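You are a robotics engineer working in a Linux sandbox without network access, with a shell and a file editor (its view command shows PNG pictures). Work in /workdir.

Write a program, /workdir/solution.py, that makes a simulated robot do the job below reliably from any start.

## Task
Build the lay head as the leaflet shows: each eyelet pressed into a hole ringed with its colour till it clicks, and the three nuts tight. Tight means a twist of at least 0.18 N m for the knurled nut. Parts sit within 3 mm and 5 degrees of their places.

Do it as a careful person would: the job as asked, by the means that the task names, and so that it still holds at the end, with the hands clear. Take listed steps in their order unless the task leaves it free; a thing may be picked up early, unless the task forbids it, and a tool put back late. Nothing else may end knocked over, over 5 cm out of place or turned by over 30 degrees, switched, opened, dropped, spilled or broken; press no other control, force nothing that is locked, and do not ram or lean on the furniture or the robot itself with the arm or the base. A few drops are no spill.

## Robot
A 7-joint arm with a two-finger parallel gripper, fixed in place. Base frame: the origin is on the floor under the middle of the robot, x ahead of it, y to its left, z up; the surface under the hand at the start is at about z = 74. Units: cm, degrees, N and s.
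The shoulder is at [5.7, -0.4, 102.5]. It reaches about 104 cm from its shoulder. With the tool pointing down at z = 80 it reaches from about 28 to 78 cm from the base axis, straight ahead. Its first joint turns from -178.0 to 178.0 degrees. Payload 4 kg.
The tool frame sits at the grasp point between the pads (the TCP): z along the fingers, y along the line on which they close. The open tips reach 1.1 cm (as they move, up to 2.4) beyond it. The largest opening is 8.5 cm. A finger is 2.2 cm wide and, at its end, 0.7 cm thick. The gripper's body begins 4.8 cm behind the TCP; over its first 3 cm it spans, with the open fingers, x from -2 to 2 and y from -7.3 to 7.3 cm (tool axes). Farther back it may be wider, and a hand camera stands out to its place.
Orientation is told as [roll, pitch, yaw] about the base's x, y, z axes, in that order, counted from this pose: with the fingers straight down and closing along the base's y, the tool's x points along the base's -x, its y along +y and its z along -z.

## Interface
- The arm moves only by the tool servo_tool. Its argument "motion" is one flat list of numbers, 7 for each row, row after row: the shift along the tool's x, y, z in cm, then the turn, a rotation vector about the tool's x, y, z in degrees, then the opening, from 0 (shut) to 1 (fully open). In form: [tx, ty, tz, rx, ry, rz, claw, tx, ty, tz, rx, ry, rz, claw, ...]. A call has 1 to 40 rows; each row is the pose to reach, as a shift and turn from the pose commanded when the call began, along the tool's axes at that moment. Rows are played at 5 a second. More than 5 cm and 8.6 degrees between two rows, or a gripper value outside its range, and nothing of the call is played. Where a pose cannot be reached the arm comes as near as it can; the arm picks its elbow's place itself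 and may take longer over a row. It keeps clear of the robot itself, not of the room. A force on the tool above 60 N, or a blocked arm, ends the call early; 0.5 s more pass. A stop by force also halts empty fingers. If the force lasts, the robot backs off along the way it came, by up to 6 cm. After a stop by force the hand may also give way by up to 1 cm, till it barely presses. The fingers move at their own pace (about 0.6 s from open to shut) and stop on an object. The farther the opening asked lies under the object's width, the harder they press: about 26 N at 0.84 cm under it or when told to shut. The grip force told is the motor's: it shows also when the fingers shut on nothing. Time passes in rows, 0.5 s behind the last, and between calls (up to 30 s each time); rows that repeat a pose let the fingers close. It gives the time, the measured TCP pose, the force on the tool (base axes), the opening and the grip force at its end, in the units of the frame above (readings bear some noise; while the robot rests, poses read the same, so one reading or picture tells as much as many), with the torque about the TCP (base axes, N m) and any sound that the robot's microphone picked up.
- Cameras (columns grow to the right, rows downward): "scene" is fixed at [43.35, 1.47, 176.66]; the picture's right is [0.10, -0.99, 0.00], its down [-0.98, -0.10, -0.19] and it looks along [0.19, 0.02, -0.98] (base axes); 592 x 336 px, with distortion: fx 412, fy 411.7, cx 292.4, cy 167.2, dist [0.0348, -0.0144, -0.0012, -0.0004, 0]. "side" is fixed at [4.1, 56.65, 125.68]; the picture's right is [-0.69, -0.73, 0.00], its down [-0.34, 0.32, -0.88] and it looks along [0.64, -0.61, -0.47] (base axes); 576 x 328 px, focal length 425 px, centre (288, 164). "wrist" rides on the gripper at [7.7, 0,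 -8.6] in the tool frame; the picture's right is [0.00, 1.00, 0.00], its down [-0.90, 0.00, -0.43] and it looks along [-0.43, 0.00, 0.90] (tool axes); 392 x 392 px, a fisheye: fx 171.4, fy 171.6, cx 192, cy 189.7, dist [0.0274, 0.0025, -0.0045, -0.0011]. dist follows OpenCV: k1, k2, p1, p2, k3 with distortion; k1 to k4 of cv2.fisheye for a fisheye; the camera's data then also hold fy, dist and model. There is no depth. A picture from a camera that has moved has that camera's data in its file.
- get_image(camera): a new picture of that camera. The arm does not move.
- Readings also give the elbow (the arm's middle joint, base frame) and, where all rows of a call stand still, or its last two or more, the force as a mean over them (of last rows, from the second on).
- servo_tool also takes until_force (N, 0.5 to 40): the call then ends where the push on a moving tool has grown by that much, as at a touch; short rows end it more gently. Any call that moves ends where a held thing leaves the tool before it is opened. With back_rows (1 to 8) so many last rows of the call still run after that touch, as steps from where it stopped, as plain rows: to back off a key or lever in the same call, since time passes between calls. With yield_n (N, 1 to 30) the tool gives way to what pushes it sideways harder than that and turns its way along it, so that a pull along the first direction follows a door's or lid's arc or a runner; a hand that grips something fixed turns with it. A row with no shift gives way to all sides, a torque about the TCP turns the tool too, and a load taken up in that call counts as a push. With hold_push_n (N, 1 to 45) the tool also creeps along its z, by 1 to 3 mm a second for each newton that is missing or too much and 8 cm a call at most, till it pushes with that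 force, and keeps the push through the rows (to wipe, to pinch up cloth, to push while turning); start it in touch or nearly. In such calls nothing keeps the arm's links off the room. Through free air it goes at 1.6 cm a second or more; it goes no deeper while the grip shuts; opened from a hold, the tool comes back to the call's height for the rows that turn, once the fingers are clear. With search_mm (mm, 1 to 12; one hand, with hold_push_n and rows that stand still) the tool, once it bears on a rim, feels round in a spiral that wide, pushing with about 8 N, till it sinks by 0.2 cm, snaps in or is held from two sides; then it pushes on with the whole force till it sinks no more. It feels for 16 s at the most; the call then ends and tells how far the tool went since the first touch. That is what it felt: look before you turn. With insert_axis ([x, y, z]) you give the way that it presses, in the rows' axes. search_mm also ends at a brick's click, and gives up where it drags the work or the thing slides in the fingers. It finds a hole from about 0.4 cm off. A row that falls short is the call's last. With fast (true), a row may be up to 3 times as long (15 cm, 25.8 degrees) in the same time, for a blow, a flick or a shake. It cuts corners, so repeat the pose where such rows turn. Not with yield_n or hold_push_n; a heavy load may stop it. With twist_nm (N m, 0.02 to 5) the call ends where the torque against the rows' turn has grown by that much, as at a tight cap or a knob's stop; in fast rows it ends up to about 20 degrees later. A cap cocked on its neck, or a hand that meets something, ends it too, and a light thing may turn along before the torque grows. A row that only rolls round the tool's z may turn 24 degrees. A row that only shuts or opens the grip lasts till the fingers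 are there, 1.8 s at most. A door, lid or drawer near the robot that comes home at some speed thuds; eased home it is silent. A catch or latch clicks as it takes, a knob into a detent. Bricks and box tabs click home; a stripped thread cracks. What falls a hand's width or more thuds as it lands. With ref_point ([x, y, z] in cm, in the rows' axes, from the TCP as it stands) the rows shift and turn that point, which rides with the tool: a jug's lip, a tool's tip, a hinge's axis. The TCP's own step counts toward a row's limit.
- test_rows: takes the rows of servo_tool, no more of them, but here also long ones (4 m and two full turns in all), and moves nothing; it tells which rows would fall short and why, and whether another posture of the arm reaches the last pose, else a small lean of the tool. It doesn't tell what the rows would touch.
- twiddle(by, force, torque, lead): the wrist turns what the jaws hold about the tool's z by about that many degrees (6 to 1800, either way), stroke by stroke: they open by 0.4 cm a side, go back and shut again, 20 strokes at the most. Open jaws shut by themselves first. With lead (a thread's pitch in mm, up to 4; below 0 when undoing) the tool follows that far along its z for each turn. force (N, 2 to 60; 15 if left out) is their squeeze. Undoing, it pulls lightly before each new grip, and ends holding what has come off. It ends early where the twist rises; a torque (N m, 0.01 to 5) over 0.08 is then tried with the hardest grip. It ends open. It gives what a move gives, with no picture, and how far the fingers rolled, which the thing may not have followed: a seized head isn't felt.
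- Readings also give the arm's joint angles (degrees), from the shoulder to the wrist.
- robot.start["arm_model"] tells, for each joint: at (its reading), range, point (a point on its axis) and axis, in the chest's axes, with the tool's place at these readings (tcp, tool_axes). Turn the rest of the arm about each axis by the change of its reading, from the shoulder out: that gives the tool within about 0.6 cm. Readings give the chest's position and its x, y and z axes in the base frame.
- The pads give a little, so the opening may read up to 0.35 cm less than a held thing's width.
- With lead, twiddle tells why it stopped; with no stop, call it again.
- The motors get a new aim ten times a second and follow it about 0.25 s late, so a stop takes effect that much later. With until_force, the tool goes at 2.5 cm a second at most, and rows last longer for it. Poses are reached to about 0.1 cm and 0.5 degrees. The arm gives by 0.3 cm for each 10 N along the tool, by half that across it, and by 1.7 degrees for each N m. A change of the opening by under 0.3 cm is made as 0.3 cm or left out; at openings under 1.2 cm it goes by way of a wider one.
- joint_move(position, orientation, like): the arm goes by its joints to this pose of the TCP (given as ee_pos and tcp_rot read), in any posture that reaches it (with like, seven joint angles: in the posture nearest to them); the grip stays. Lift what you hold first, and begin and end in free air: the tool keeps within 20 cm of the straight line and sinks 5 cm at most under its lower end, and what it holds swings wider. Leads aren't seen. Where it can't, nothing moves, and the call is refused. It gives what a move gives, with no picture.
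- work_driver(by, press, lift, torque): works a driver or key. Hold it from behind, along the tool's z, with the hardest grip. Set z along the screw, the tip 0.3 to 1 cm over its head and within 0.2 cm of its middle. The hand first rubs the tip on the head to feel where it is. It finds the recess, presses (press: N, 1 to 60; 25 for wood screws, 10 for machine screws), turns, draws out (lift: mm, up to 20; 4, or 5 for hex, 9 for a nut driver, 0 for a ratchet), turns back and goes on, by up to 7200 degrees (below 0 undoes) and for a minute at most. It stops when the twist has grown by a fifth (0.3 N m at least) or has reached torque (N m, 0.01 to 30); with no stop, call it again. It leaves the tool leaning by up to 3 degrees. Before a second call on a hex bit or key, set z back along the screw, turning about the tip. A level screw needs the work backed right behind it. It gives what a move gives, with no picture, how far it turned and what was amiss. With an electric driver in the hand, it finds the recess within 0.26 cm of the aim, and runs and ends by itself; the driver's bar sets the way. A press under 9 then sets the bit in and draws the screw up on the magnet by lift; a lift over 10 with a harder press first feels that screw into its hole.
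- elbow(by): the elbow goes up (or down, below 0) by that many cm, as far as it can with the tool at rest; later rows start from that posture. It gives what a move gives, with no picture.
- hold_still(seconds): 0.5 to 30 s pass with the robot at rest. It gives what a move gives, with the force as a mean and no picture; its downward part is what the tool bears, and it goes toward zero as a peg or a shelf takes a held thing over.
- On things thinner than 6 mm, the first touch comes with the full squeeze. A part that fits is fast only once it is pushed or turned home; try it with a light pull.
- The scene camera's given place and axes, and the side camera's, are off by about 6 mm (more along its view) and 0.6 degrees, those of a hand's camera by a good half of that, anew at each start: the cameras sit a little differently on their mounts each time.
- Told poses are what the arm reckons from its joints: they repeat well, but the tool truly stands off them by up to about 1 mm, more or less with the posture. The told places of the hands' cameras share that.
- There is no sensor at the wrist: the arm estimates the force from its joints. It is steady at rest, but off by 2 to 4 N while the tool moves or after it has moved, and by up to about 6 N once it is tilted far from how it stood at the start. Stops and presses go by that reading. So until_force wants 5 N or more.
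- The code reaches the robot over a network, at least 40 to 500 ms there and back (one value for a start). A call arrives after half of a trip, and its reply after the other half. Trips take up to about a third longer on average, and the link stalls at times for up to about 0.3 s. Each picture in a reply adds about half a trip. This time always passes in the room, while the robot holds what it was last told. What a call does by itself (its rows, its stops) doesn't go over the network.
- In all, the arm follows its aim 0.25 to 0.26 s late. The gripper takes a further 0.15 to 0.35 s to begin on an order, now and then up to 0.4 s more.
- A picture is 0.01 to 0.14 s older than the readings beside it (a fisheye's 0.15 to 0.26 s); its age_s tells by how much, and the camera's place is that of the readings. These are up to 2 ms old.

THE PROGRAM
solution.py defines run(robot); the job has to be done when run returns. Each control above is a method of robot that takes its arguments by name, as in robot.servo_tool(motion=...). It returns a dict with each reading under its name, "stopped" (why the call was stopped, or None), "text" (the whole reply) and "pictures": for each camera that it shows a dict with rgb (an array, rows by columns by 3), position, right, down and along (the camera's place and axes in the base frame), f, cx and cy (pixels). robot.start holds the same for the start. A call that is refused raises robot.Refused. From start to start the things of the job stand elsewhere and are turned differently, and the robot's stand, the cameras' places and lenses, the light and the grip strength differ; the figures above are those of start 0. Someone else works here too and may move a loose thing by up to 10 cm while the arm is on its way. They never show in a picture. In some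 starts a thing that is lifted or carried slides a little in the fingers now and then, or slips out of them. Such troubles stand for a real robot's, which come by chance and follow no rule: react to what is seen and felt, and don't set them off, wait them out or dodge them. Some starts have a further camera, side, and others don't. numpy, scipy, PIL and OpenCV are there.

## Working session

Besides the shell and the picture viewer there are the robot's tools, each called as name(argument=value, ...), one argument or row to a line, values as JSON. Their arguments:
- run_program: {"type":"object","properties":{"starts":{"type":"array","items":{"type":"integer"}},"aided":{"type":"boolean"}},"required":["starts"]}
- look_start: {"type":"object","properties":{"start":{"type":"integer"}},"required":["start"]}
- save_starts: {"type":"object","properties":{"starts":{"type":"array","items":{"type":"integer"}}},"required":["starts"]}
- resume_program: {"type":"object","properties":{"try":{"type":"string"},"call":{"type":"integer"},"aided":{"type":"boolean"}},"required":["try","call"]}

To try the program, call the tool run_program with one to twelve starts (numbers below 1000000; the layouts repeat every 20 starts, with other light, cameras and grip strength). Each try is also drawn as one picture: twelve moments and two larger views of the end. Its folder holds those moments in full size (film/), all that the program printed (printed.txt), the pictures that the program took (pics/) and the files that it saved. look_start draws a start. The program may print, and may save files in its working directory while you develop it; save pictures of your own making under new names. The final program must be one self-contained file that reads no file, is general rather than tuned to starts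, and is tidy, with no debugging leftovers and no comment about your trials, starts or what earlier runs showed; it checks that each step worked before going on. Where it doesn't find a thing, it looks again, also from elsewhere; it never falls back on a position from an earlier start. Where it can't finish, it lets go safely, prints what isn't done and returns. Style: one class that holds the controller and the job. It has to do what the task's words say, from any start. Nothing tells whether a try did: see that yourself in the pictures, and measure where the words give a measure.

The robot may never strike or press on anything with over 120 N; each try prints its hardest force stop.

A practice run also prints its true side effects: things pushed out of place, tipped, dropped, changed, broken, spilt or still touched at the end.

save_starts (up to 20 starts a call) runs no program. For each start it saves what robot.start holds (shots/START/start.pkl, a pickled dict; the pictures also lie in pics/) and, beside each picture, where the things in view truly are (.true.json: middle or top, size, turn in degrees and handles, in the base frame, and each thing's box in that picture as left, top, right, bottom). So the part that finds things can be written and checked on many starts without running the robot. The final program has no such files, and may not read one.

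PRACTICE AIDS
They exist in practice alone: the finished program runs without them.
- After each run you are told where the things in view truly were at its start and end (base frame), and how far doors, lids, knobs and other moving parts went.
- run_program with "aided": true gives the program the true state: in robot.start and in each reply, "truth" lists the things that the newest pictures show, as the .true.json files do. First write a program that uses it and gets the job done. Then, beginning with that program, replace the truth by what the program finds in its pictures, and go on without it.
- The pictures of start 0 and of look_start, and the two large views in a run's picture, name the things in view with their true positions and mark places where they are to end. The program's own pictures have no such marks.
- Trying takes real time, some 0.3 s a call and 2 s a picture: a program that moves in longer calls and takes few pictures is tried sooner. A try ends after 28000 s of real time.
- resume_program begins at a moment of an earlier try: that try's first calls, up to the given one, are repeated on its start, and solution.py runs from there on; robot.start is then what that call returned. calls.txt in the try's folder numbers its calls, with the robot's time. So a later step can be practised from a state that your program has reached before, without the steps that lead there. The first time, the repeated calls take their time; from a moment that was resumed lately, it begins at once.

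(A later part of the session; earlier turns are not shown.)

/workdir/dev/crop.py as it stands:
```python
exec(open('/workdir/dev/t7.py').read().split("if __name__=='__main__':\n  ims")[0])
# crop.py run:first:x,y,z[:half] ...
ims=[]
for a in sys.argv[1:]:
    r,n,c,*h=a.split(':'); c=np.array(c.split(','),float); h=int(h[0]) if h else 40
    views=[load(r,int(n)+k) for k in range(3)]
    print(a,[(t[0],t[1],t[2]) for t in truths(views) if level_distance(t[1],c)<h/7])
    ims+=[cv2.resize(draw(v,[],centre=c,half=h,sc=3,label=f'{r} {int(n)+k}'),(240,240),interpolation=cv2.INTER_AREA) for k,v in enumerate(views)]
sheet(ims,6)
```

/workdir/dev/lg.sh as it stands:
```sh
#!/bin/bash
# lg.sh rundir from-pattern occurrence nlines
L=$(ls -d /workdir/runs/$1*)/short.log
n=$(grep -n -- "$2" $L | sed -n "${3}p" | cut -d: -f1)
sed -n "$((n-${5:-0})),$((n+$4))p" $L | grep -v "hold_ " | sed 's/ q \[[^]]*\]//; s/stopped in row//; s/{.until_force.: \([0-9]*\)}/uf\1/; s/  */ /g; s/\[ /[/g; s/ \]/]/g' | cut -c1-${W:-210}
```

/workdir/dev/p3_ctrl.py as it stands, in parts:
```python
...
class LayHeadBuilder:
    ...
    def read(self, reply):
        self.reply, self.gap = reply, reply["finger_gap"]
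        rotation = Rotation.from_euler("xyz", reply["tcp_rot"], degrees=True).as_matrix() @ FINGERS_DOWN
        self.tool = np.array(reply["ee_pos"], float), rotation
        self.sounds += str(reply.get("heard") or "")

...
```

run_program(
  starts=[100,101,102,103,104,105,106,107,117,118],
)

```text
start 100: the program ran to its end; ended at 1798 s after 718 calls; force stops 0; side effects: none; picture: runs/028_start100/film.png
truly, at the start (base frame, cm): lay plate middle [63.4, 4.6, 78.4], turned -107.0 degrees; die carrier middle [74.7, -20.1, 75.1], turned -91.0 degrees; closing die middle [59.5, -32.5, 75.4], turned -90.0 degrees; long spacer middle [62.0, -13.5, 77.3], turned -90.0 degrees; long spacer middle [62.0, -20.0, 77.3], turned -90.0 degrees; long spacer middle [62.0, -26.5, 77.3], turned -90.0 degrees; pink eyelet middle [58.5, 34.8, 75.6], turned -90.0 degrees; pink eyelet middle [64.1, 40.2, 75.6], turned -90.0 degrees; pink eyelet middle [58.5, 24.0, 75.6], turned -90.0 degrees; black eyelet middle [64.1, 29.4, 75.6], turned -90.0 degrees; white eyelet middle [69.7, 34.8, 75.6], turned -90.0 degrees; white eyelet middle [58.5, 40.2, 75.6], turned -90.0 degrees; black eyelet middle [69.7, 24.0, 75.6], turned -90.0 degrees; white eyelet middle [58.5, 29.4, 75.6], turned -90.0 degrees; white eyelet middle [64.1, 34.8, 75.6], turned -90.0 degrees; black eyelet middle [69.7, 40.2, 75.6], turned -90.0 degrees
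truly, at the end (base frame, cm): lay plate middle [63.3, 4.6, 78.4], turned -107.0 degrees; die carrier middle [63.0, 6.2, 82.3], turned 13.0 degrees; closing die middle [63.4, 4.6, 83.4], turned -53.0 degrees; long spacer middle [69.5, 2.8, 78.7], turned -67.0 degrees; long spacer middle [61.9, 10.8, 78.7], turned -58.0 degrees; long spacer middle [58.7, 0.2, 78.7], turned -66.0 degrees; pink eyelet middle [60.1, 5.5, 76.2], turned -99.0 degrees; pink eyelet middle [64.1, 1.3, 76.2], turned -124.0 degrees; pink eyelet middle [65.8, 6.9, 76.2], turned -110.0 degrees; black eyelet middle [69.9, 10.8, 76.2], turned -96.0 degrees; white eyelet middle [70.6, -0.8, 76.2], turned 176.0 degrees; white eyelet middle [58.4, 12.1, 76.2], turned -115.0 degrees; black eyelet middle [54.7, 7.1, 76.2], turned -105.0 degrees; white eyelet middle [72.3, 5.1, 76.2], turned -111.0 degrees; white eyelet middle [55.1, 1.0, 76.2], turned -120.0 degrees; black eyelet middle [65.4, -4.2, 76.2], turned -124.0 degrees
Trying again: the part slipped out of the fingers
Trying again: the part slipped out of the fingers
Trying again: the part slipped out of the fingers
The lay head is built.

start 101: the program ran to its end; ended at 1554 s after 593 calls; force stops 0; side effects: none; picture: runs/028_start101/film.png
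truly, at the start (base frame, cm): lay plate middle [69.8, 2.0, 78.4], turned -88.0 degrees; die carrier middle [74.2, -21.4, 75.1], turned -95.0 degrees; closing die middle [61.9, -33.7, 75.4], turned -73.0 degrees; long spacer middle [62.0, -13.5, 77.3], turned -90.0 degrees; long spacer middle [62.0, -20.0, 77.3], turned -90.0 degrees; long spacer middle [62.0, -26.5, 77.3], turned -90.0 degrees; pink eyelet middle [58.5, 34.8, 75.6], turned -90.0 degrees; pink eyelet middle [64.1, 40.2, 75.6], turned -90.0 degrees; pink eyelet middle [58.5, 24.0, 75.6], turned -90.0 degrees; black eyelet middle [64.1, 29.4, 75.6], turned -90.0 degrees; white eyelet middle [69.7, 34.8, 75.6], turned -90.0 degrees; white eyelet middle [58.5, 40.2, 75.6], turned -86.0 degrees; black eyelet middle [69.7, 24.0, 75.6], turned -90.0 degrees; white eyelet middle [58.5, 29.4, 75.6], turned -91.0 degrees; white eyelet middle [64.1, 34.8, 75.6], turned -90.0 degrees; black eyelet middle [69.7, 40.2, 75.6], turned -90.0 degrees
truly, at the end (base frame, cm): lay plate middle [69.9, 2.0, 78.4], turned -88.0 degrees; die carrier middle [71.5, 2.0, 82.3], turned -88.0 degrees; closing die middle [69.9, 2.0, 83.4], turned -43.0 degrees; long spacer middle [76.3, 2.2, 78.7], turned -68.0 degrees; long spacer middle [66.6, 7.4, 78.7], turned -62.0 degrees; long spacer middle [66.8, -3.7, 78.7], turned -71.0 degrees; pink eyelet middle [66.5, 1.9, 76.2], turned -85.0 degrees; pink eyelet middle [71.6, -0.9, 76.2], turned -125.0 degrees; pink eyelet middle [71.5, 5.0, 76.2], turned -110.0 degrees; black eyelet middle [74.1, 9.9, 76.2], turned -125.0 degrees; white eyelet middle [78.4, -0.9, 76.2], turned -140.0 degrees; white eyelet middle [62.8, 7.6, 76.2], turned -111.0 degrees; black eyelet middle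 [60.9, 1.7, 76.2], turned -110.0 degrees; white eyelet middle [78.2, 5.3, 76.2], turned -96.0 degrees; white eyelet middle [63.1, -4.0, 76.2], turned -125.0 degrees; black eyelet middle [74.6, -5.7, 76.2], turned -126.0 degrees
The lay head is built.

start 102: the program ran to its end; ended at 1601 s after 670 calls; force stops 0; side effects: none; picture: runs/028_start102/film.png
truly, at the start (base frame, cm): lay plate middle [63.1, 6.0, 78.4], turned -74.0 degrees; die carrier middle [84.0, -20.1, 75.1], turned -86.0 degrees; closing die middle [74.0, -33.6, 75.4], turned -94.0 degrees; long spacer middle [62.0, -13.5, 77.3], turned -90.0 degrees; long spacer middle [62.0, -20.0, 77.3], turned -90.0 degrees; long spacer middle [62.0, -26.5, 77.3], turned -90.0 degrees; pink eyelet middle [58.5, 34.8, 75.6], turned -90.0 degrees; pink eyelet middle [64.1, 40.2, 75.6], turned -90.0 degrees; pink eyelet middle [58.5, 24.0, 75.6], turned -90.0 degrees; black eyelet middle [64.1, 29.4, 75.6], turned -90.0 degrees; white eyelet middle [69.7, 34.8, 75.6], turned -90.0 degrees; white eyelet middle [58.5, 40.2, 75.6], turned -90.0 degrees; black eyelet middle [69.7, 24.0, 75.6], turned -90.0 degrees; white eyelet middle [58.5, 29.4, 75.6], turned -90.0 degrees; white eyelet middle [64.1, 34.8, 75.6], turned -90.0 degrees; black eyelet middle [69.7, 40.2, 75.6], turned -90.0 degrees
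truly, at the end (base frame, cm): lay plate middle [63.1, 5.9, 78.4], turned -74.0 degrees; die carrier middle [64.6, 6.4, 82.3], turned -74.0 degrees; closing die middle [63.1, 6.0, 83.4], turned -65.0 degrees; long spacer middle [69.2, 7.8, 78.7], turned -63.0 degrees; long spacer middle [58.5, 10.4, 78.7], turned -59.0 degrees; long spacer middle [61.5, -0.3, 78.7], turned -67.0 degrees; pink eyelet middle [59.8, 5.0, 76.2], turned -148.0 degrees; pink eyelet middle [65.5, 3.6, 76.2], turned -119.0 degrees; pink eyelet middle [63.9, 9.2, 76.2], turned -105.0 degrees; black eyelet middle [65.2, 14.7, 76.2], turned -111.0 degrees; white eyelet middle [72.1, 5.4, 76.2], turned -151.0 degrees; white eyelet middle [54.8, 9.6, 76.2], turned -115.0 degrees; black eyelet middle [54.4, 3.4, 76.2], turned -105.0 degrees; white eyelet middle [70.3, 11.3, 76.2], turned -75.0 degrees; white eyelet middle [58.1, -1.5, 76.2], turned -120.0 degrees; black eyelet middle [69.6, -0.3, 76.2], turned -114.0 degrees
Trying again: the part slipped out of the fingers
Trying again: the part slipped out of the fingers
Trying again: the part slipped out of the fingers
The lay head is built.

start 103: the program ran to its end; ended at 1506 s after 625 calls; force stops 0; side effects: none; picture: runs/028_start103/film.png
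truly, at the start (base frame, cm): lay plate middle [64.1, 7.0, 78.4], turned -93.0 degrees; die carrier middle [74.9, -16.9, 75.1], turned -63.0 degrees; closing die middle [58.6, -33.1, 75.4], turned -77.0 degrees; long spacer middle [62.0, -13.5, 77.3], turned -90.0 degrees; long spacer middle [62.0, -20.0, 77.3], turned -90.0 degrees; long spacer middle [62.0, -26.5, 77.3], turned -90.0 degrees; pink eyelet middle [58.5, 34.8, 75.6], turned -90.0 degrees; pink eyelet middle [64.1, 40.2, 75.6], turned -90.0 degrees; pink eyelet middle [58.5, 24.0, 75.6], turned -90.0 degrees; black eyelet middle [64.0, 29.4, 75.6], turned -87.0 degrees; white eyelet middle [69.7, 34.8, 75.6], turned -90.0 degrees; white eyelet middle [58.5, 40.2, 75.6], turned -90.0 degrees; black eyelet middle [69.7, 24.0, 75.6], turned -90.0 degrees; white eyelet middle [58.5, 29.4, 75.6], turned -90.0 degrees; white eyelet middle [64.1, 34.8, 75.6], turned -90.0 degrees; black eyelet middle [69.7, 40.2, 75.6], turned -90.0 degrees
truly, at the end (base frame, cm): lay plate middle [64.1, 7.0, 78.4], turned -93.0 degrees; die carrier middle [63.4, 8.5, 82.3], turned 27.0 degrees; closing die middle [64.1, 7.1, 83.4], turned -42.0 degrees; long spacer middle [70.5, 6.8, 78.7], turned -63.0 degrees; long spacer middle [61.3, 12.7, 78.7], turned -55.0 degrees; long spacer middle [60.6, 1.7, 78.7], turned -66.0 degrees; pink eyelet middle [60.7, 7.2, 76.2], turned -90.0 degrees; pink eyelet middle [65.7, 4.0, 76.2], turned -119.0 degrees; pink eyelet middle [66.0, 9.9, 76.2], turned -105.0 degrees; black eyelet middle [69.0, 14.6, 76.2], turned -79.0 degrees; white eyelet middle [72.4, 3.5, 76.2], turned -167.0 degrees; white eyelet middle [57.5, 13.2, 76.2], turned -114.0 degrees; black eyelet middle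 [55.1, 7.5, 76.2], turned -100.0 degrees; white eyelet middle [72.7, 9.7, 76.2], turned -96.0 degrees; white eyelet middle [57.0, 1.6, 76.2], turned -120.0 degrees; black eyelet middle [68.2, -1.0, 76.2], turned -122.0 degrees
Trying again: the part slipped out of the fingers
The lay head is built.

start 104: the program ran to its end; ended at 1636 s after 621 calls; force stops 0; side effects: none; picture: runs/028_start104/film.png
truly, at the start (base frame, cm): lay plate middle [70.1, 4.4, 78.4], turned -92.0 degrees; die carrier middle [79.4, -21.2, 75.1], turned -87.0 degrees; closing die middle [67.1, -34.9, 75.4], turned -111.0 degrees; long spacer middle [62.0, -13.5, 77.3], turned -90.0 degrees; long spacer middle [62.0, -20.0, 77.3], turned -90.0 degrees; long spacer middle [62.0, -26.5, 77.3], turned -90.0 degrees; pink eyelet middle [58.5, 34.8, 75.6], turned -90.0 degrees; pink eyelet middle [64.1, 40.2, 75.6], turned -90.0 degrees; pink eyelet middle [58.5, 24.0, 75.6], turned -90.0 degrees; black eyelet middle [64.1, 29.4, 75.6], turned -90.0 degrees; white eyelet middle [69.7, 34.8, 75.6], turned -90.0 degrees; white eyelet middle [58.5, 40.2, 75.6], turned -90.0 degrees; black eyelet middle [69.7, 24.0, 75.6], turned -90.0 degrees; white eyelet middle [58.5, 29.4, 75.6], turned -90.0 degrees; white eyelet middle [64.1, 34.8, 75.6], turned -90.0 degrees; black eyelet middle [69.7, 40.2, 75.6], turned -90.0 degrees
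truly, at the end (base frame, cm): lay plate middle [70.1, 4.4, 78.4], turned -92.0 degrees; die carrier middle [71.7, 4.4, 82.3], turned -92.0 degrees; closing die middle [70.1, 4.4, 83.4], turned -76.0 degrees; long spacer middle [66.7, -1.1, 78.7], turned -69.0 degrees; long spacer middle [76.5, 4.2, 78.7], turned -65.0 degrees; long spacer middle [67.0, 10.0, 78.7], turned -55.0 degrees; pink eyelet middle [66.7, 4.5, 76.2], turned -91.0 degrees; pink eyelet middle [71.7, 1.4, 76.2], turned -125.0 degrees; pink eyelet middle [71.9, 7.3, 76.2], turned -111.0 degrees; black eyelet middle [74.8, 12.1, 76.2], turned -130.0 degrees; white eyelet middle [78.4, 1.1, 76.2], turned -177.0 degrees; white eyelet middle [63.4, 10.4, 76.2], turned -117.0 degrees; black eyelet middle [61.1, 4.7, 76.2], turned -95.0 degrees; white eyelet middle [78.6, 7.2, 76.2], turned -76.0 degrees; white eyelet middle [63.0, -1.1, 76.2], turned -120.0 degrees; black eyelet middle [74.3, -3.5, 76.2], turned -125.0 degrees
The lay head is built.

start 105: the program ran to its end; ended at 1663 s after 709 calls; force stops 0; side effects: none; picture: runs/028_start105/film.png
truly, at the start (base frame, cm): lay plate middle [61.5, 4.2, 78.4], turned -108.0 degrees; die carrier middle [74.5, -21.8, 75.1], turned -102.0 degrees; closing die middle [66.0, -37.2, 75.4], turned -112.0 degrees; long spacer middle [62.0, -13.5, 77.3], turned -90.0 degrees; long spacer middle [62.0, -20.0, 77.3], turned -90.0 degrees; long spacer middle [62.0, -26.5, 77.3], turned -90.0 degrees; pink eyelet middle [58.5, 34.8, 75.6], turned -90.0 degrees; pink eyelet middle [64.1, 40.2, 75.6], turned -90.0 degrees; pink eyelet middle [58.5, 24.0, 75.6], turned -90.0 degrees; black eyelet middle [64.1, 29.4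, 75.6], turned -90.0 degrees; white eyelet middle [69.7, 34.8, 75.6], turned -90.0 degrees; white eyelet middle [58.5, 40.2, 75.6], turned -80.0 degrees; black eyelet middle [69.7, 24.0, 75.6], turned -90.0 degrees; white eyelet middle [58.5, 29.4, 75.6], turned -90.0 degrees; white eyelet middle [64.1, 34.8, 75.6], turned -90.0 degrees; black eyelet middle [69.7, 40.2, 75.6], turned -90.0 degrees
truly, at the end (base frame, cm): lay plate middle [61.5, 4.2, 78.4], turned -108.0 degrees; die carrier middle [63.0, 3.7, 82.3], turned -108.0 degrees; closing die middle [61.5, 4.2, 83.4], turned -77.0 degrees; long spacer middle [67.6, 2.2, 78.7], turned -68.0 degrees; long spacer middle [60.2, 10.5, 78.7], turned -59.0 degrees; long spacer middle [56.6, 0.0, 78.7], turned -68.0 degrees; pink eyelet middle [58.2, 5.3, 76.2], turned -105.0 degrees; pink eyelet middle [62.2, 0.9, 76.2], turned -125.0 degrees; pink eyelet middle [64.0, 6.5, 76.2], turned -115.0 degrees; black eyelet middle [68.2, 10.2, 76.2], turned -95.0 degrees; white eyelet middle [68.5, -1.4, 76.2], turned 169.0 degrees; white eyelet middle [56.7, 11.9, 76.2], turned -110.0 degrees; black eyelet middle [52.9, 7.0, 76.2], turned -104.0 degrees; white eyelet middle [70.5, 4.5, 76.2], turned -110.0 degrees; white eyelet middle [53.1, 0.9, 76.2], turned -120.0 degrees; black eyelet middle [63.3, -4.6, 76.2], turned -125.0 degrees
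Trying again: the part slipped out of the fingers
Trying again: the part slipped out of the fingers
The lay head is built.

start 106: the program ran to its end; ended at 1582 s after 611 calls; force stops 0; side effects: none; picture: runs/028_start106/film.png
truly, at the start (base frame, cm): lay plate middle [62.4, 5.6, 78.4], turned -87.0 degrees; die carrier middle [80.6, -19.9, 75.1], turned -116.0 degrees; closing die middle [63.0, -33.2, 75.4], turned -69.0 degrees; long spacer middle [62.0, -13.5, 77.3], turned -90.0 degrees; long spacer middle [62.0, -20.0, 77.3], turned -90.0 degrees; long spacer middle [62.0, -26.5, 77.3], turned -90.0 degrees; pink eyelet middle [58.5, 34.8, 75.6], turned -90.0 degrees; pink eyelet middle [64.1, 40.2, 75.6], turned -90.0 degrees; pink eyelet middle [58.5, 24.0, 75.6], turned -90.0 degrees; black eyelet middle [64.1, 29.4, 75.6], turned -90.0 degrees; white eyelet middle [69.7, 34.8, 75.6], turned -90.0 degrees; white eyelet middle [58.5, 40.2, 75.6], turned -90.0 degrees; black eyelet middle [69.7, 24.0, 75.6], turned -90.0 degrees; white eyelet middle [58.5, 29.4, 75.6], turned -90.0 degrees; white eyelet middle [64.1, 34.8, 75.6], turned -90.0 degrees; black eyelet middle [69.7, 40.2, 75.6], turned -90.0 degrees
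truly, at the end (base frame, cm): lay plate middle [62.3, 5.6, 78.4], turned -87.0 degrees; die carrier middle [64.0, 5.7, 82.3], turned -87.0 degrees; closing die middle [62.4, 5.6, 83.4], turned -34.0 degrees; long spacer middle [68.8, 5.9, 78.7], turned -65.0 degrees; long spacer middle [58.9, 11.0, 78.7], turned -60.0 degrees; long spacer middle [59.4, -0.1, 78.7], turned -68.0 degrees; pink eyelet middle [58.9, 5.4, 76.2], turned -80.0 degrees; pink eyelet middle [64.2, 2.7, 76.2], turned -121.0 degrees; pink eyelet middle [63.9, 8.6, 76.2], turned -106.0 degrees; black eyelet middle [66.4, 13.6, 76.2], turned -120.0 degrees; white eyelet middle [70.9, 2.9, 76.2], turned -165.0 degrees; white eyelet middle [55.2, 11.0, 76.2], turned -110.0 degrees; black eyelet middle [53.4, 5.1, 76.2], turned -99.0 degrees; white eyelet middle [70.6, 9.1, 76.2], turned -90.0 degrees; white eyelet middle [55.7, -0.5, 76.2], turned -121.0 degrees; black eyelet middle [67.2, -2.0, 76.2], turned -124.0 degrees
The lay head is built.

start 107: the program ran to its end; ended at 1586 s after 624 calls; force stops 0; side effects: none; picture: runs/028_start107/film.png
truly, at the start (base frame, cm): lay plate middle [63.1, 6.4, 78.4], turned -78.0 degrees; die carrier middle [80.0, -22.0, 75.1], turned -118.0 degrees; closing die middle [68.1, -32.8, 75.4], turned -89.0 degrees; long spacer middle [62.0, -13.5, 77.3], turned -90.0 degrees; long spacer middle [62.0, -20.0, 77.3], turned -90.0 degrees; long spacer middle [62.0, -26.5, 77.3], turned -90.0 degrees; pink eyelet middle [58.5, 34.8, 75.6], turned -90.0 degrees; pink eyelet middle [64.1, 40.2, 75.6], turned -90.0 degrees; pink eyelet middle [58.5, 24.0, 75.6], turned -90.0 degrees; black eyelet middle [64.1, 29.4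, 75.6], turned -90.0 degrees; white eyelet middle [69.7, 34.8, 75.6], turned -90.0 degrees; white eyelet middle [58.5, 40.2, 75.6], turned -90.0 degrees; black eyelet middle [69.7, 24.0, 75.6], turned -90.0 degrees; white eyelet middle [58.5, 29.4, 75.6], turned -90.0 degrees; white eyelet middle [64.1, 34.8, 75.6], turned -90.0 degrees; black eyelet middle [69.7, 40.2, 75.6], turned -90.0 degrees
truly, at the end (base frame, cm): lay plate middle [63.1, 6.4, 78.4], turned -78.0 degrees; die carrier middle [64.7, 6.8, 82.3], turned -78.0 degrees; closing die middle [63.1, 6.5, 83.4], turned -54.0 degrees; long spacer middle [69.3, 7.8, 78.7], turned -65.0 degrees; long spacer middle [58.8, 11.2, 78.7], turned -60.0 degrees; long spacer middle [61.1, 0.3, 78.7], turned -67.0 degrees; pink eyelet middle [59.8, 5.7, 76.2], turned -150.0 degrees; pink eyelet middle [65.4, 3.9, 76.2], turned -120.0 degrees; pink eyelet middle [64.1, 9.6, 76.2], turned -106.0 degrees; black eyelet middle [65.9, 14.9, 76.2], turned -125.0 degrees; white eyelet middle [72.0, 5.1, 76.2], turned -158.0 degrees; white eyelet middle [55.1, 10.6, 76.2], turned -115.0 degrees; black eyelet middle [54.3, 4.5, 76.2], turned -105.0 degrees; white eyelet middle [70.7, 11.2, 76.2], turned -80.0 degrees; white eyelet middle [57.5, -0.7, 76.2], turned -120.0 degrees; black eyelet middle [69.1, -0.3, 76.2], turned -120.0 degrees
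Trying again: the part slipped out of the fingers
The lay head is built.

start 117: the program ran to its end; ended at 1571 s after 641 calls; force stops 0; side effects: none; picture: runs/028_start117/film.png
truly, at the start (base frame, cm): lay plate middle [67.5, 6.6, 78.4], turned -80.0 degrees; die carrier middle [77.9, -21.9, 75.1], turned -94.0 degrees; closing die middle [69.3, -37.3, 75.4], turned -127.0 degrees; long spacer middle [62.0, -13.5, 77.3], turned -90.0 degrees; long spacer middle [62.0, -20.0, 77.3], turned -90.0 degrees; long spacer middle [62.0, -26.5, 77.3], turned -90.0 degrees; pink eyelet middle [58.5, 34.8, 75.6], turned -90.0 degrees; pink eyelet middle [64.1, 40.2, 75.6], turned -90.0 degrees; pink eyelet middle [58.5, 24.0, 75.6], turned -90.0 degrees; black eyelet middle [64.1, 29.4, 75.6], turned -90.0 degrees; white eyelet middle [69.7, 34.8, 75.6], turned -90.0 degrees; white eyelet middle [58.5, 40.3, 75.6], turned -87.0 degrees; black eyelet middle [69.7, 24.0, 75.6], turned -90.0 degrees; white eyelet middle [58.5, 29.4, 75.6], turned -90.0 degrees; white eyelet middle [64.1, 34.8, 75.6], turned -90.0 degrees; black eyelet middle [69.7, 40.2, 75.6], turned -90.0 degrees
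truly, at the end (base frame, cm): lay plate middle [67.5, 6.6, 78.4], turned -80.0 degrees; die carrier middle [69.2, 6.9, 82.3], turned -80.0 degrees; closing die middle [67.6, 6.6, 83.4], turned -92.0 degrees; long spacer middle [73.9, 7.8, 78.7], turned -63.0 degrees; long spacer middle [63.4, 11.5, 78.7], turned -60.0 degrees; long spacer middle [65.4, 0.6, 78.7], turned -67.0 degrees; pink eyelet middle [64.2, 6.0, 76.2], turned -154.0 degrees; pink eyelet middle [69.7, 4.0, 76.2], turned -119.0 degrees; pink eyelet middle [68.7, 9.8, 76.2], turned -106.0 degrees; black eyelet middle [70.6, 15.1, 76.2], turned -117.0 degrees; white eyelet middle [76.4, 5.0, 76.2], turned -154.0 degrees; white eyelet middle [59.7, 11.1, 76.2], turned -112.0 degrees; black eyelet middle [58.7, 5.0, 76.2], turned -105.0 degrees; white eyelet middle [75.3, 11.1, 76.2], turned -86.0 degrees; white eyelet middle [61.7, -0.3, 76.2], turned -120.0 degrees; black eyelet middle [73.3, -0.3, 76.2], turned -119.0 degrees
Trying again: the part slipped out of the fingers
The lay head is built.

start 118: the program ran to its end; ended at 1487 s after 640 calls; force stops 0; side effects: none; picture: runs/028_start118/film.png
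truly, at the start (base frame, cm): lay plate middle [68.7, 5.4, 78.4], turned -83.0 degrees; die carrier middle [74.3, -17.8, 75.1], turned -102.0 degrees; closing die middle [82.3, -32.2, 75.4], turned -75.0 degrees; long spacer middle [62.0, -13.5, 77.3], turned -90.0 degrees; long spacer middle [62.0, -20.0, 77.3], turned -90.0 degrees; long spacer middle [62.0, -26.5, 77.3], turned -90.0 degrees; pink eyelet middle [58.5, 34.8, 75.6], turned -90.0 degrees; pink eyelet middle [64.1, 40.2, 75.6], turned -90.0 degrees; pink eyelet middle [58.5, 24.0, 75.6], turned -90.0 degrees; black eyelet middle [64.1, 29.4, 75.6], turned -90.0 degrees; white eyelet middle [69.7, 34.8, 75.6], turned -90.0 degrees; white eyelet middle [58.5, 40.2, 75.6], turned -90.0 degrees; black eyelet middle [69.7, 24.0, 75.6], turned -90.0 degrees; white eyelet middle [58.5, 29.4, 75.6], turned -90.0 degrees; white eyelet middle [64.1, 34.8, 75.6], turned -90.0 degrees; black eyelet middle [69.7, 40.2, 75.6], turned -90.0 degrees
truly, at the end (base frame, cm): lay plate middle [68.7, 5.4, 78.4], turned -83.0 degrees; die carrier middle [70.4, 5.6, 82.3], turned -83.0 degrees; closing die middle [68.8, 5.5, 83.4], turned -45.0 degrees; long spacer middle [75.1, 6.2, 78.7], turned -63.0 degrees; long spacer middle [64.9, 10.5, 78.7], turned -60.0 degrees; long spacer middle [66.3, -0.5, 78.7], turned -65.0 degrees; pink eyelet middle [65.3, 5.0, 76.2], turned -155.0 degrees; pink eyelet middle [70.8, 2.7, 76.2], turned -125.0 degrees; pink eyelet middle [70.0, 8.5, 76.2], turned -105.0 degrees; black eyelet middle [72.2, 13.7, 76.2], turned -120.0 degrees; white eyelet middle [77.5, 3.4, 76.2], turned -162.0 degrees; white eyelet middle [61.1, 10.3, 76.2], turned -115.0 degrees; black eyelet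 middle [59.8, 4.3, 76.2], turned -105.0 degrees; white eyelet middle [76.7, 9.5, 76.2], turned -89.0 degrees; white eyelet middle [62.6, -1.2, 76.2], turned -120.0 degrees; black eyelet middle [74.2, -1.7, 76.2], turned -120.0 degrees
Trying again: the nut is not where it was seen
The lay head is built.
```

```bash
cd /workdir; cat > dev/slips.py <<'EOF'
import re,glob,sys
for f in sorted(glob.glob(f'/workdir/runs/{sys.argv[1]}*/short.log')):
    L=open(f).read().split('\n'); kind=None; act=False; name=f.split('/')[-2]; v=0; since=0; fn=''
    for i,l in enumerate(L):
        s=re.sub(r'\s+',' ',l.strip()); m=re.search(r'PIC v(\d+)',s)
        if m: v=int(m[1])
        if s.startswith('> lift'): kind=s.split()[2]; since=0
        if s.startswith('> '): fn=s.split()[1]
        if s.startswith('#') and 'servo' in s: since+=1
        if 'left the tool' in s:
            m=re.search(r'servo \S+ \[(.*?)\].*row (\d+)',s); print(name,f'L{i+1} v{v} SLIP',kind,'in',fn,'call',since,'row',m[2],'at',m[1].strip()); act=True
        elif s.startswith('! take') or s.startswith('! insert') and 'slipped' not in s or s.startswith('! start_nut') and 'slipped' not in s:
            if 'slipped' not in s: print(name,f'L{i+1} v{v}',s[:90])
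        elif s.startswith('< locate'):
            m=re.search(r'P\(\[(.*?)\],\[(.*?)\]',s); print('       found v',v,m[1],'|',m[2])
        elif s.startswith('> look_round'): print('       look',s[13:])
        elif 'feel_in' in s and s.startswith('>'): print(name,'feel_in',kind)
        elif 'crash' in s or 'crack' in s: print(name,s[-80:])
EOF
python3 dev/slips.py 028
```

```text
028_start100 feel_in pink
028_start100 feel_in pink
028_start100 feel_in white
028_start100 feel_in white
028_start100 feel_in white
028_start100 feel_in white
028_start100 feel_in white
028_start100 L941 v74 SLIP carrier in line_up call 2 row 11 at 66.05 -2.23 87.84
       look [66.05 -2.23 87.84]
       look [70.54 -7.73 77.55]
       found v 80 70.54 -7.73 77.53 | 15.1 11.4 14.8
       look [41.42 2.8 76.27]
       found v 83 41.58 2.87 76.25 | -0.1 0.1 62.7
028_start100 L1078 v89 SLIP nut in line_up call 2 row 4 at 55.55 -15.38 88.19
       look [ 55.55 -15.38 88.19]
       found v 92  55.67 -15.39 76.96 | 0. 0. 0.
028_start100 L1302 v106 SLIP die in line_up call 2 row 5 at 59.7 -31.66 88.73
       look [ 59.7 -31.66 88.73]
       found v 109  58.93 -34.49 75.81 | -80.2 45.7 23.3
       look [41.47 2.87 74.62]
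       found v 112 42.15 2.58 76.79 |  0. 0. -0.
028_start101 feel_in pink
028_start101 feel_in pink
028_start101 feel_in white
028_start101 feel_in white
028_start101 feel_in white
028_start101 feel_in white
028_start101 feel_in white
028_start101 feel_in white
028_start101 feel_in black
028_start101 feel_in black
028_start101 feel_in black
028_start102 feel_in pink
028_start102 feel_in pink
028_start102 feel_in white
028_start102 feel_in white
028_start102 feel_in white
028_start102 feel_in white
028_start102 feel_in white
028_start102 feel_in black
028_start102 feel_in black
028_start102 L915 v70 SLIP spacer in line_up call 2 row 4 at 61.98 -26.58 89.8
       look [ 61.98 -26.58 89.8 ]
       found v 73  62.03 -26.52 79.78 | 0. 0. 0.
028_start102 L959 v75 SLIP spacer in line_up call 2 row 7 at 61.89 -18.61 90.03
       look [ 61.89 -18.61 90.03]
       found v 78  62.25 -23.72 79.78 |  0. 0. -0.
028_start102 L1051 v84 SLIP carrier in line_up call 2 row 5 at 81.19 -19.35 88.19
       look [ 81.19 -19.35 88.19]
       found v 87  82.52 -19.74 76.21 | -0.3 -0.1 6. 
028_start103 feel_in pink
028_start103 feel_in pink
028_start103 feel_in white
028_start103 feel_in white
028_start103 feel_in white
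028_start103 feel_in white
028_start103 feel_in black
028_start103 feel_in black
028_start103 L955 v74 SLIP carrier in line_up call 2 row 12 at 68.28 -4.16 87.87
       look [68.28 -4.16 87.87]
       found v 77 70.43 -7.72 76.16 |  0. 0. 65.3
028_start104 feel_in pink
028_start104 feel_in pink
028_start104 feel_in white
028_start104 feel_in white
028_start104 feel_in white
028_start104 feel_in black
028_start104 feel_in black
028_start104 feel_in black
028_start105 feel_in pink
028_start105 feel_in pink
028_start105 feel_in white
028_start105 feel_in white
028_start105 feel_in white
028_start105 feel_in white
028_start105 feel_in black
028_start105 feel_in black
028_start105 L1116 v86 SLIP nut in line_up call 2 row 9 at 57.01 -12.89 88.39
       look [ 57.01 -12.89 88.39]
028_start105 L1172 v94 SLIP nut in line_up call 2 row 11 at 56.51 -25.85 88.32
       look [ 56.51 -25.85 88.32]
       look [ 56.75 -34.19 74.03]
       found v 100  56.75 -34.15 73.93 | -179.9 -0. -0.4
       look [39.59 2.48 75.13]
       found v 103 38.89 3.64 75.82 | 57.5 17.6 -1.9
       look [39.55 2.52 76.31]
       found v 106 39.58 2.5 76.13 |  0. 0. -0.
028_start106 feel_in pink
028_start106 feel_in pink
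028_start106 feel_in white
028_start106 feel_in white
028_start106 feel_in white
028_start106 feel_in white
028_start106 feel_in white
028_start106 feel_in white
028_start106 feel_in black
028_start107 feel_in pink
028_start107 feel_in pink
028_start107 feel_in white
028_start107 feel_in white
028_start107 feel_in white
028_start107 feel_in white
028_start107 feel_in black
028_start107 feel_in black
028_start107 L954 v74 SLIP carrier in line_up call 2 row 6 at 76.78 -18.27 88.13
       look [ 76.78 -18.27 88.13]
       found v 77  78.28 -21.23 76.26 | -0.4 -0.2 91.9
028_start117 feel_in pink
028_start117 feel_in pink
028_start117 feel_in pink
028_start117 feel_in white
028_start117 feel_in white
028_start117 feel_in white
028_start117 feel_in white
028_start117 feel_in black
028_start117 feel_in black
028_start117 L984 v74 SLIP carrier in line_up call 2 row 4 at 76.07 -21.79 87.97
       look [ 76.07 -21.79 87.97]
       found v 77  78.19 -22.01 76.14 |  -0.2 0. 115.5
028_start118 feel_in pink
028_start118 feel_in pink
028_start118 feel_in pink
028_start118 feel_in white
028_start118 feel_in white
028_start118 feel_in white
028_start118 feel_in white
028_start118 feel_in white
028_start118 feel_in black
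028_start118 feel_in black
028_start118 feel_in black
028_start118 L1156 v86 ! take RuntimeError('the nut is not where it was seen')
028_start118 L1157 v86 ! start_nut RuntimeError('the nut is not where it was seen')
       look [ 57.4 -27.17 76.98]
       look [ 59.63 -19.12 77. ]
       found v 92  59.61 -19.13 76.98 |  0. 0. -0.
```

View /workdir/runs/028_start100/film.png

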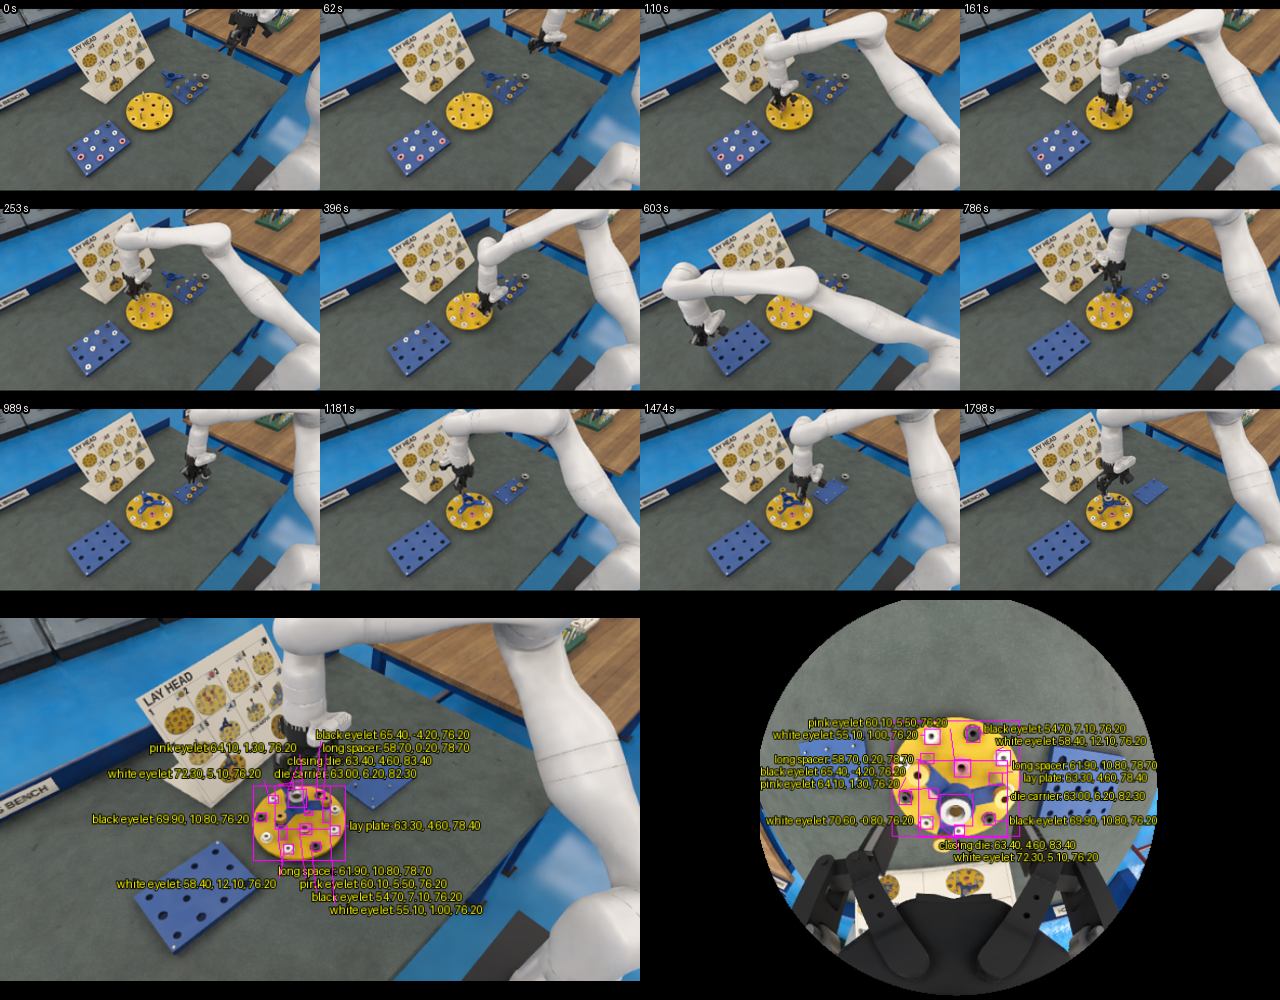

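```bash
cd /workdir; for r in 017_start13 028_start100 028_start101; do grep -h "< lower\|< feel_in" runs/$r/short.log | head -22 | awk '{printf "%s%s ", ($2=="lower"?"L":"f"),$3}'; echo; done; W=170 dev/lg.sh 028_start101 "> feel_in" 1 12 5; sed -n '1116,$p' runs/028_start105/short.log | grep "< find \|> start_nut\|< spot" | cut -c1-100;  python3 dev/crop.py 28_105:87:57,-14,75:110 >/dev/null
```

```text
L0.74 f0.17 L0.71 f0.13 L0.69 f0.13 L0.65 f0.14 L0.12 L0.14 L0.12 L0.72 f0.14 L0.72 f0.15 L0.14 L0.69 f0.12 L0.70 f0.15 L-0.03 L0.01 
L0.63 f0.13 L0.68 f0.13 L0.06 L0.63 f0.14 L0.70 f0.14 L0.16 L0.75 f0.14 L0.74 f0.16 L0.75 f0.15 L0.14 L0.12 L0.14 L-0.01 L0.01 L-0.01 
L0.14 L0.64 f0.12 L0.73 f0.12 L0.68 f0.02 L0.64 f0.11 L0.71 f0.12 L0.71 f0.10 L0.79 f0.16 L0.77 f-0.01 L0.75 f-0.05 L0.69 f0.14 L0.81 
 #92 servo 166.1 [66.5 1.98 79.97] [0.1, -0.2, 40.1] e [-0. 0.05 -0.1] F [0.9, -2.3, 1.4] Mz 0.26 g 2.55 27.6 
 #93 servo 168.1 [66.52 1.93 79.47] [0.0, -0.2, 40.0] e [0.02 -0. 0.2] F [-2.4, 0.2, 4.7] Mz 0.27 g 2.55 27.5 uf7 
 #94 servo 169.5 [66.47 1.9 79.41] [0.1, -0.2, 40.1] e [-0.03 -0.03 1.14] F [0.9, -0.4, 0.5] Mz 0.24 g 2.55 28.1 uf7 3: TOUCH 
 < height_over 0.64
 < lower 0.64
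 > feel_in P([-3.4 0. 0.8],[0. 0. 0.]) 
 #95 servo 175.5 [66.38 1.84 78.89] [-0.5, -1.4, 40.0] e [-0.12 -0.09 -0.52] F [-1.22, -0.53, 7.95] Mz 0.2 g 2.55 27.4 {'hold_push_n': 9, 'search_mm': 5, 'insert_axis': [
 < height_over 0.12
 < feel_in 0.12
 < height_over 0.12
 #96 servo 177.1 [66.41 1.83 78.88] [0.0, -1.5, 40.0] e [0.03 -0.01 0.61] F [-0.4, 1.1, 2.1] Mz 0.14 g 2.55 27.3 uf7 3: TOUCH 
 < height_over 0.11
 > push 20 
 #97 servo 179.3 [66.44 1.83 78.75] [-0.2, -1.6, 40.0] e [0.06 -0.01 0.98] F [-3.96, 0.96, 16.87] Mz 0.18 g 2.55 27.4 {'heard': 'snap'}
 > release 
 > ease 
 #98 servo 180.3 [66.44 1.83 78.75] [-0.1, -1.6, 40.0] e [0.06 -0.01 0.] F [2.1, 1.9, 1.5] Mz 0.17 g 2.55 27.7 
 #99 servo 182.2 [66.36 1.8 78.75] [0.0, -1.1, 40.0] e [-0.02 -0.04 0.] F [1.06, 1.55, -0.71] Mz 0.24 g 3.65 0.0 
  > start_nut nut P([-3.2  -5.54  7.95],[0. 0. 0.]) 
     < find fit(P([ 55.84 -39.61  76.94],[0. 0. 0.]),q=0.92,n=0)
    < spot [fit(P([ 55.9  -39.85  76.93],[0. 0. 0.]),q=0.92,n=0),view]
  > start_nut nut P([-3.2  -5.54  7.95],[0. 0. 0.]) 
      < find fit(P([ 65.98 -37.24  76.82],[0. 0. 0.]),q=0.97,n=0)
     < spot [fit(P([ 65.98 -37.15  76.81],[0. 0. 0.]),q=0.98,n=0),view]Traceback (most recent call last):
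  File "/workdir/dev/crop.py", line 7, in <module>
    print(a,[(t[0],t[1],t[2]) for t in truths(views) if level_distance(t[1],c)<h/7])
                                       ~~~~~~^^^^^^^
  File "<string>", line 11, in truths
TypeError: 'NoneType' object is not iterable
```

View /tmp/a.png

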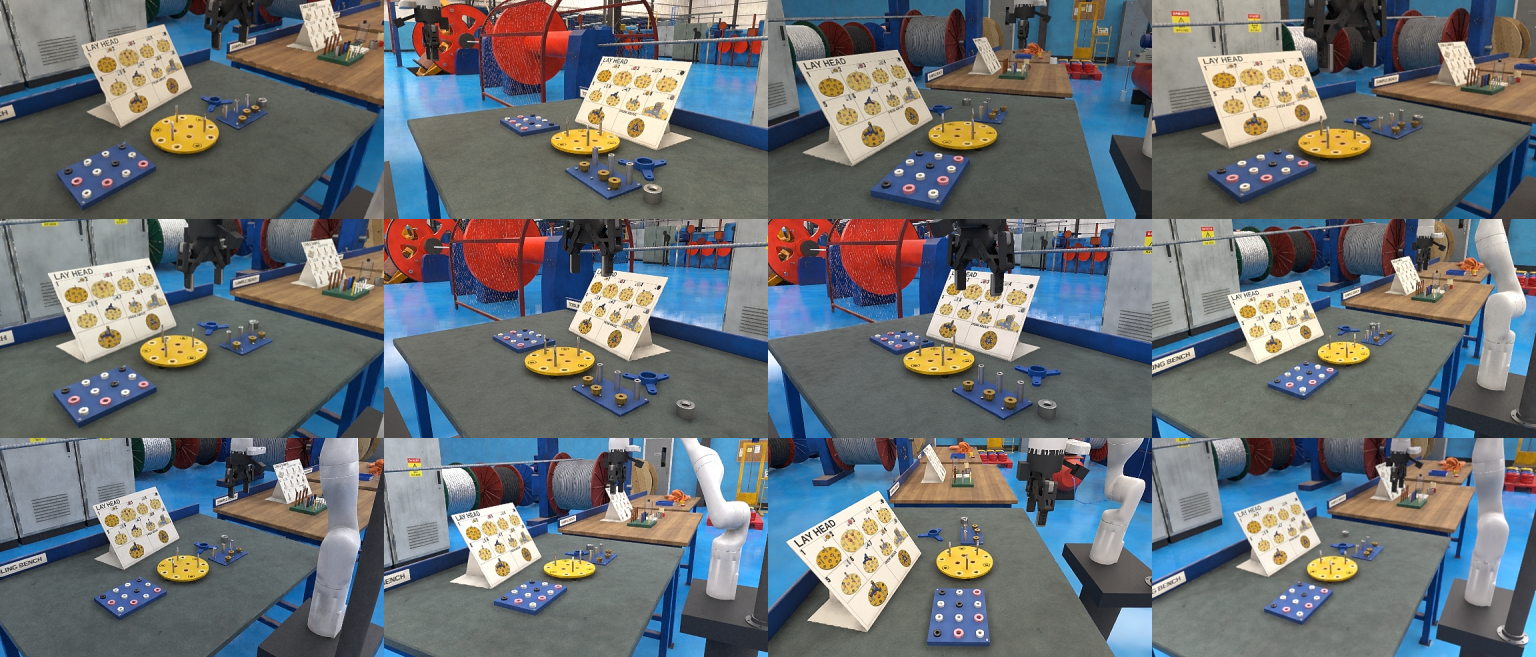

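```bash
cd /workdir; ls; ls dev; cat dev/mk.sh; wc -l dev/p*.py solution.py
```

```text
dev
pics
runs
shots
solution.py
start0
ba0.py
base.py
col1.py
crop.py
ed.py
geo.py
lg.sh
meas.py
meas2.py
mk.sh
p1_head.py
p2_vision.py
p2b_stray.py
p3_ctrl.py
p3_v1.py.bak
p3_v2.py.bak
p4_test.py
show.py
slips.py
st1.py
st2.py
st3.py
sum.py
t1.py
t10.py
t11.py
t12.py
t2.py
t3.py
t4.py
t5.py
t6.py
t7.py
t8.py
t9.py
tail_log.py
vt.py
x_drop.py
x_drop2.py
x_drop3.py
x_lie.py
x_nut.py
x_reach.py
x_torque.py
#!/bin/bash
# mk.sh [clean|extra file]
cd /workdir
if [ "$1" = clean ]; then cat dev/p1_head.py dev/p2_vision.py dev/p2b_stray.py dev/p3_ctrl.py > solution.py
else cat dev/p1_head.py dev/p2_vision.py dev/p2b_stray.py dev/p3_ctrl.py $1 dev/tail_log.py > solution.py; fi
cd /tmp && python3 -c "exec(open('/workdir/solution.py').read())" && wc -l /workdir/solution.py
   246 dev/p1_head.py
   392 dev/p2_vision.py
   141 dev/p2b_stray.py
   690 dev/p3_ctrl.py
     5 dev/p4_test.py
  1530 solution.py
  3004 total
```

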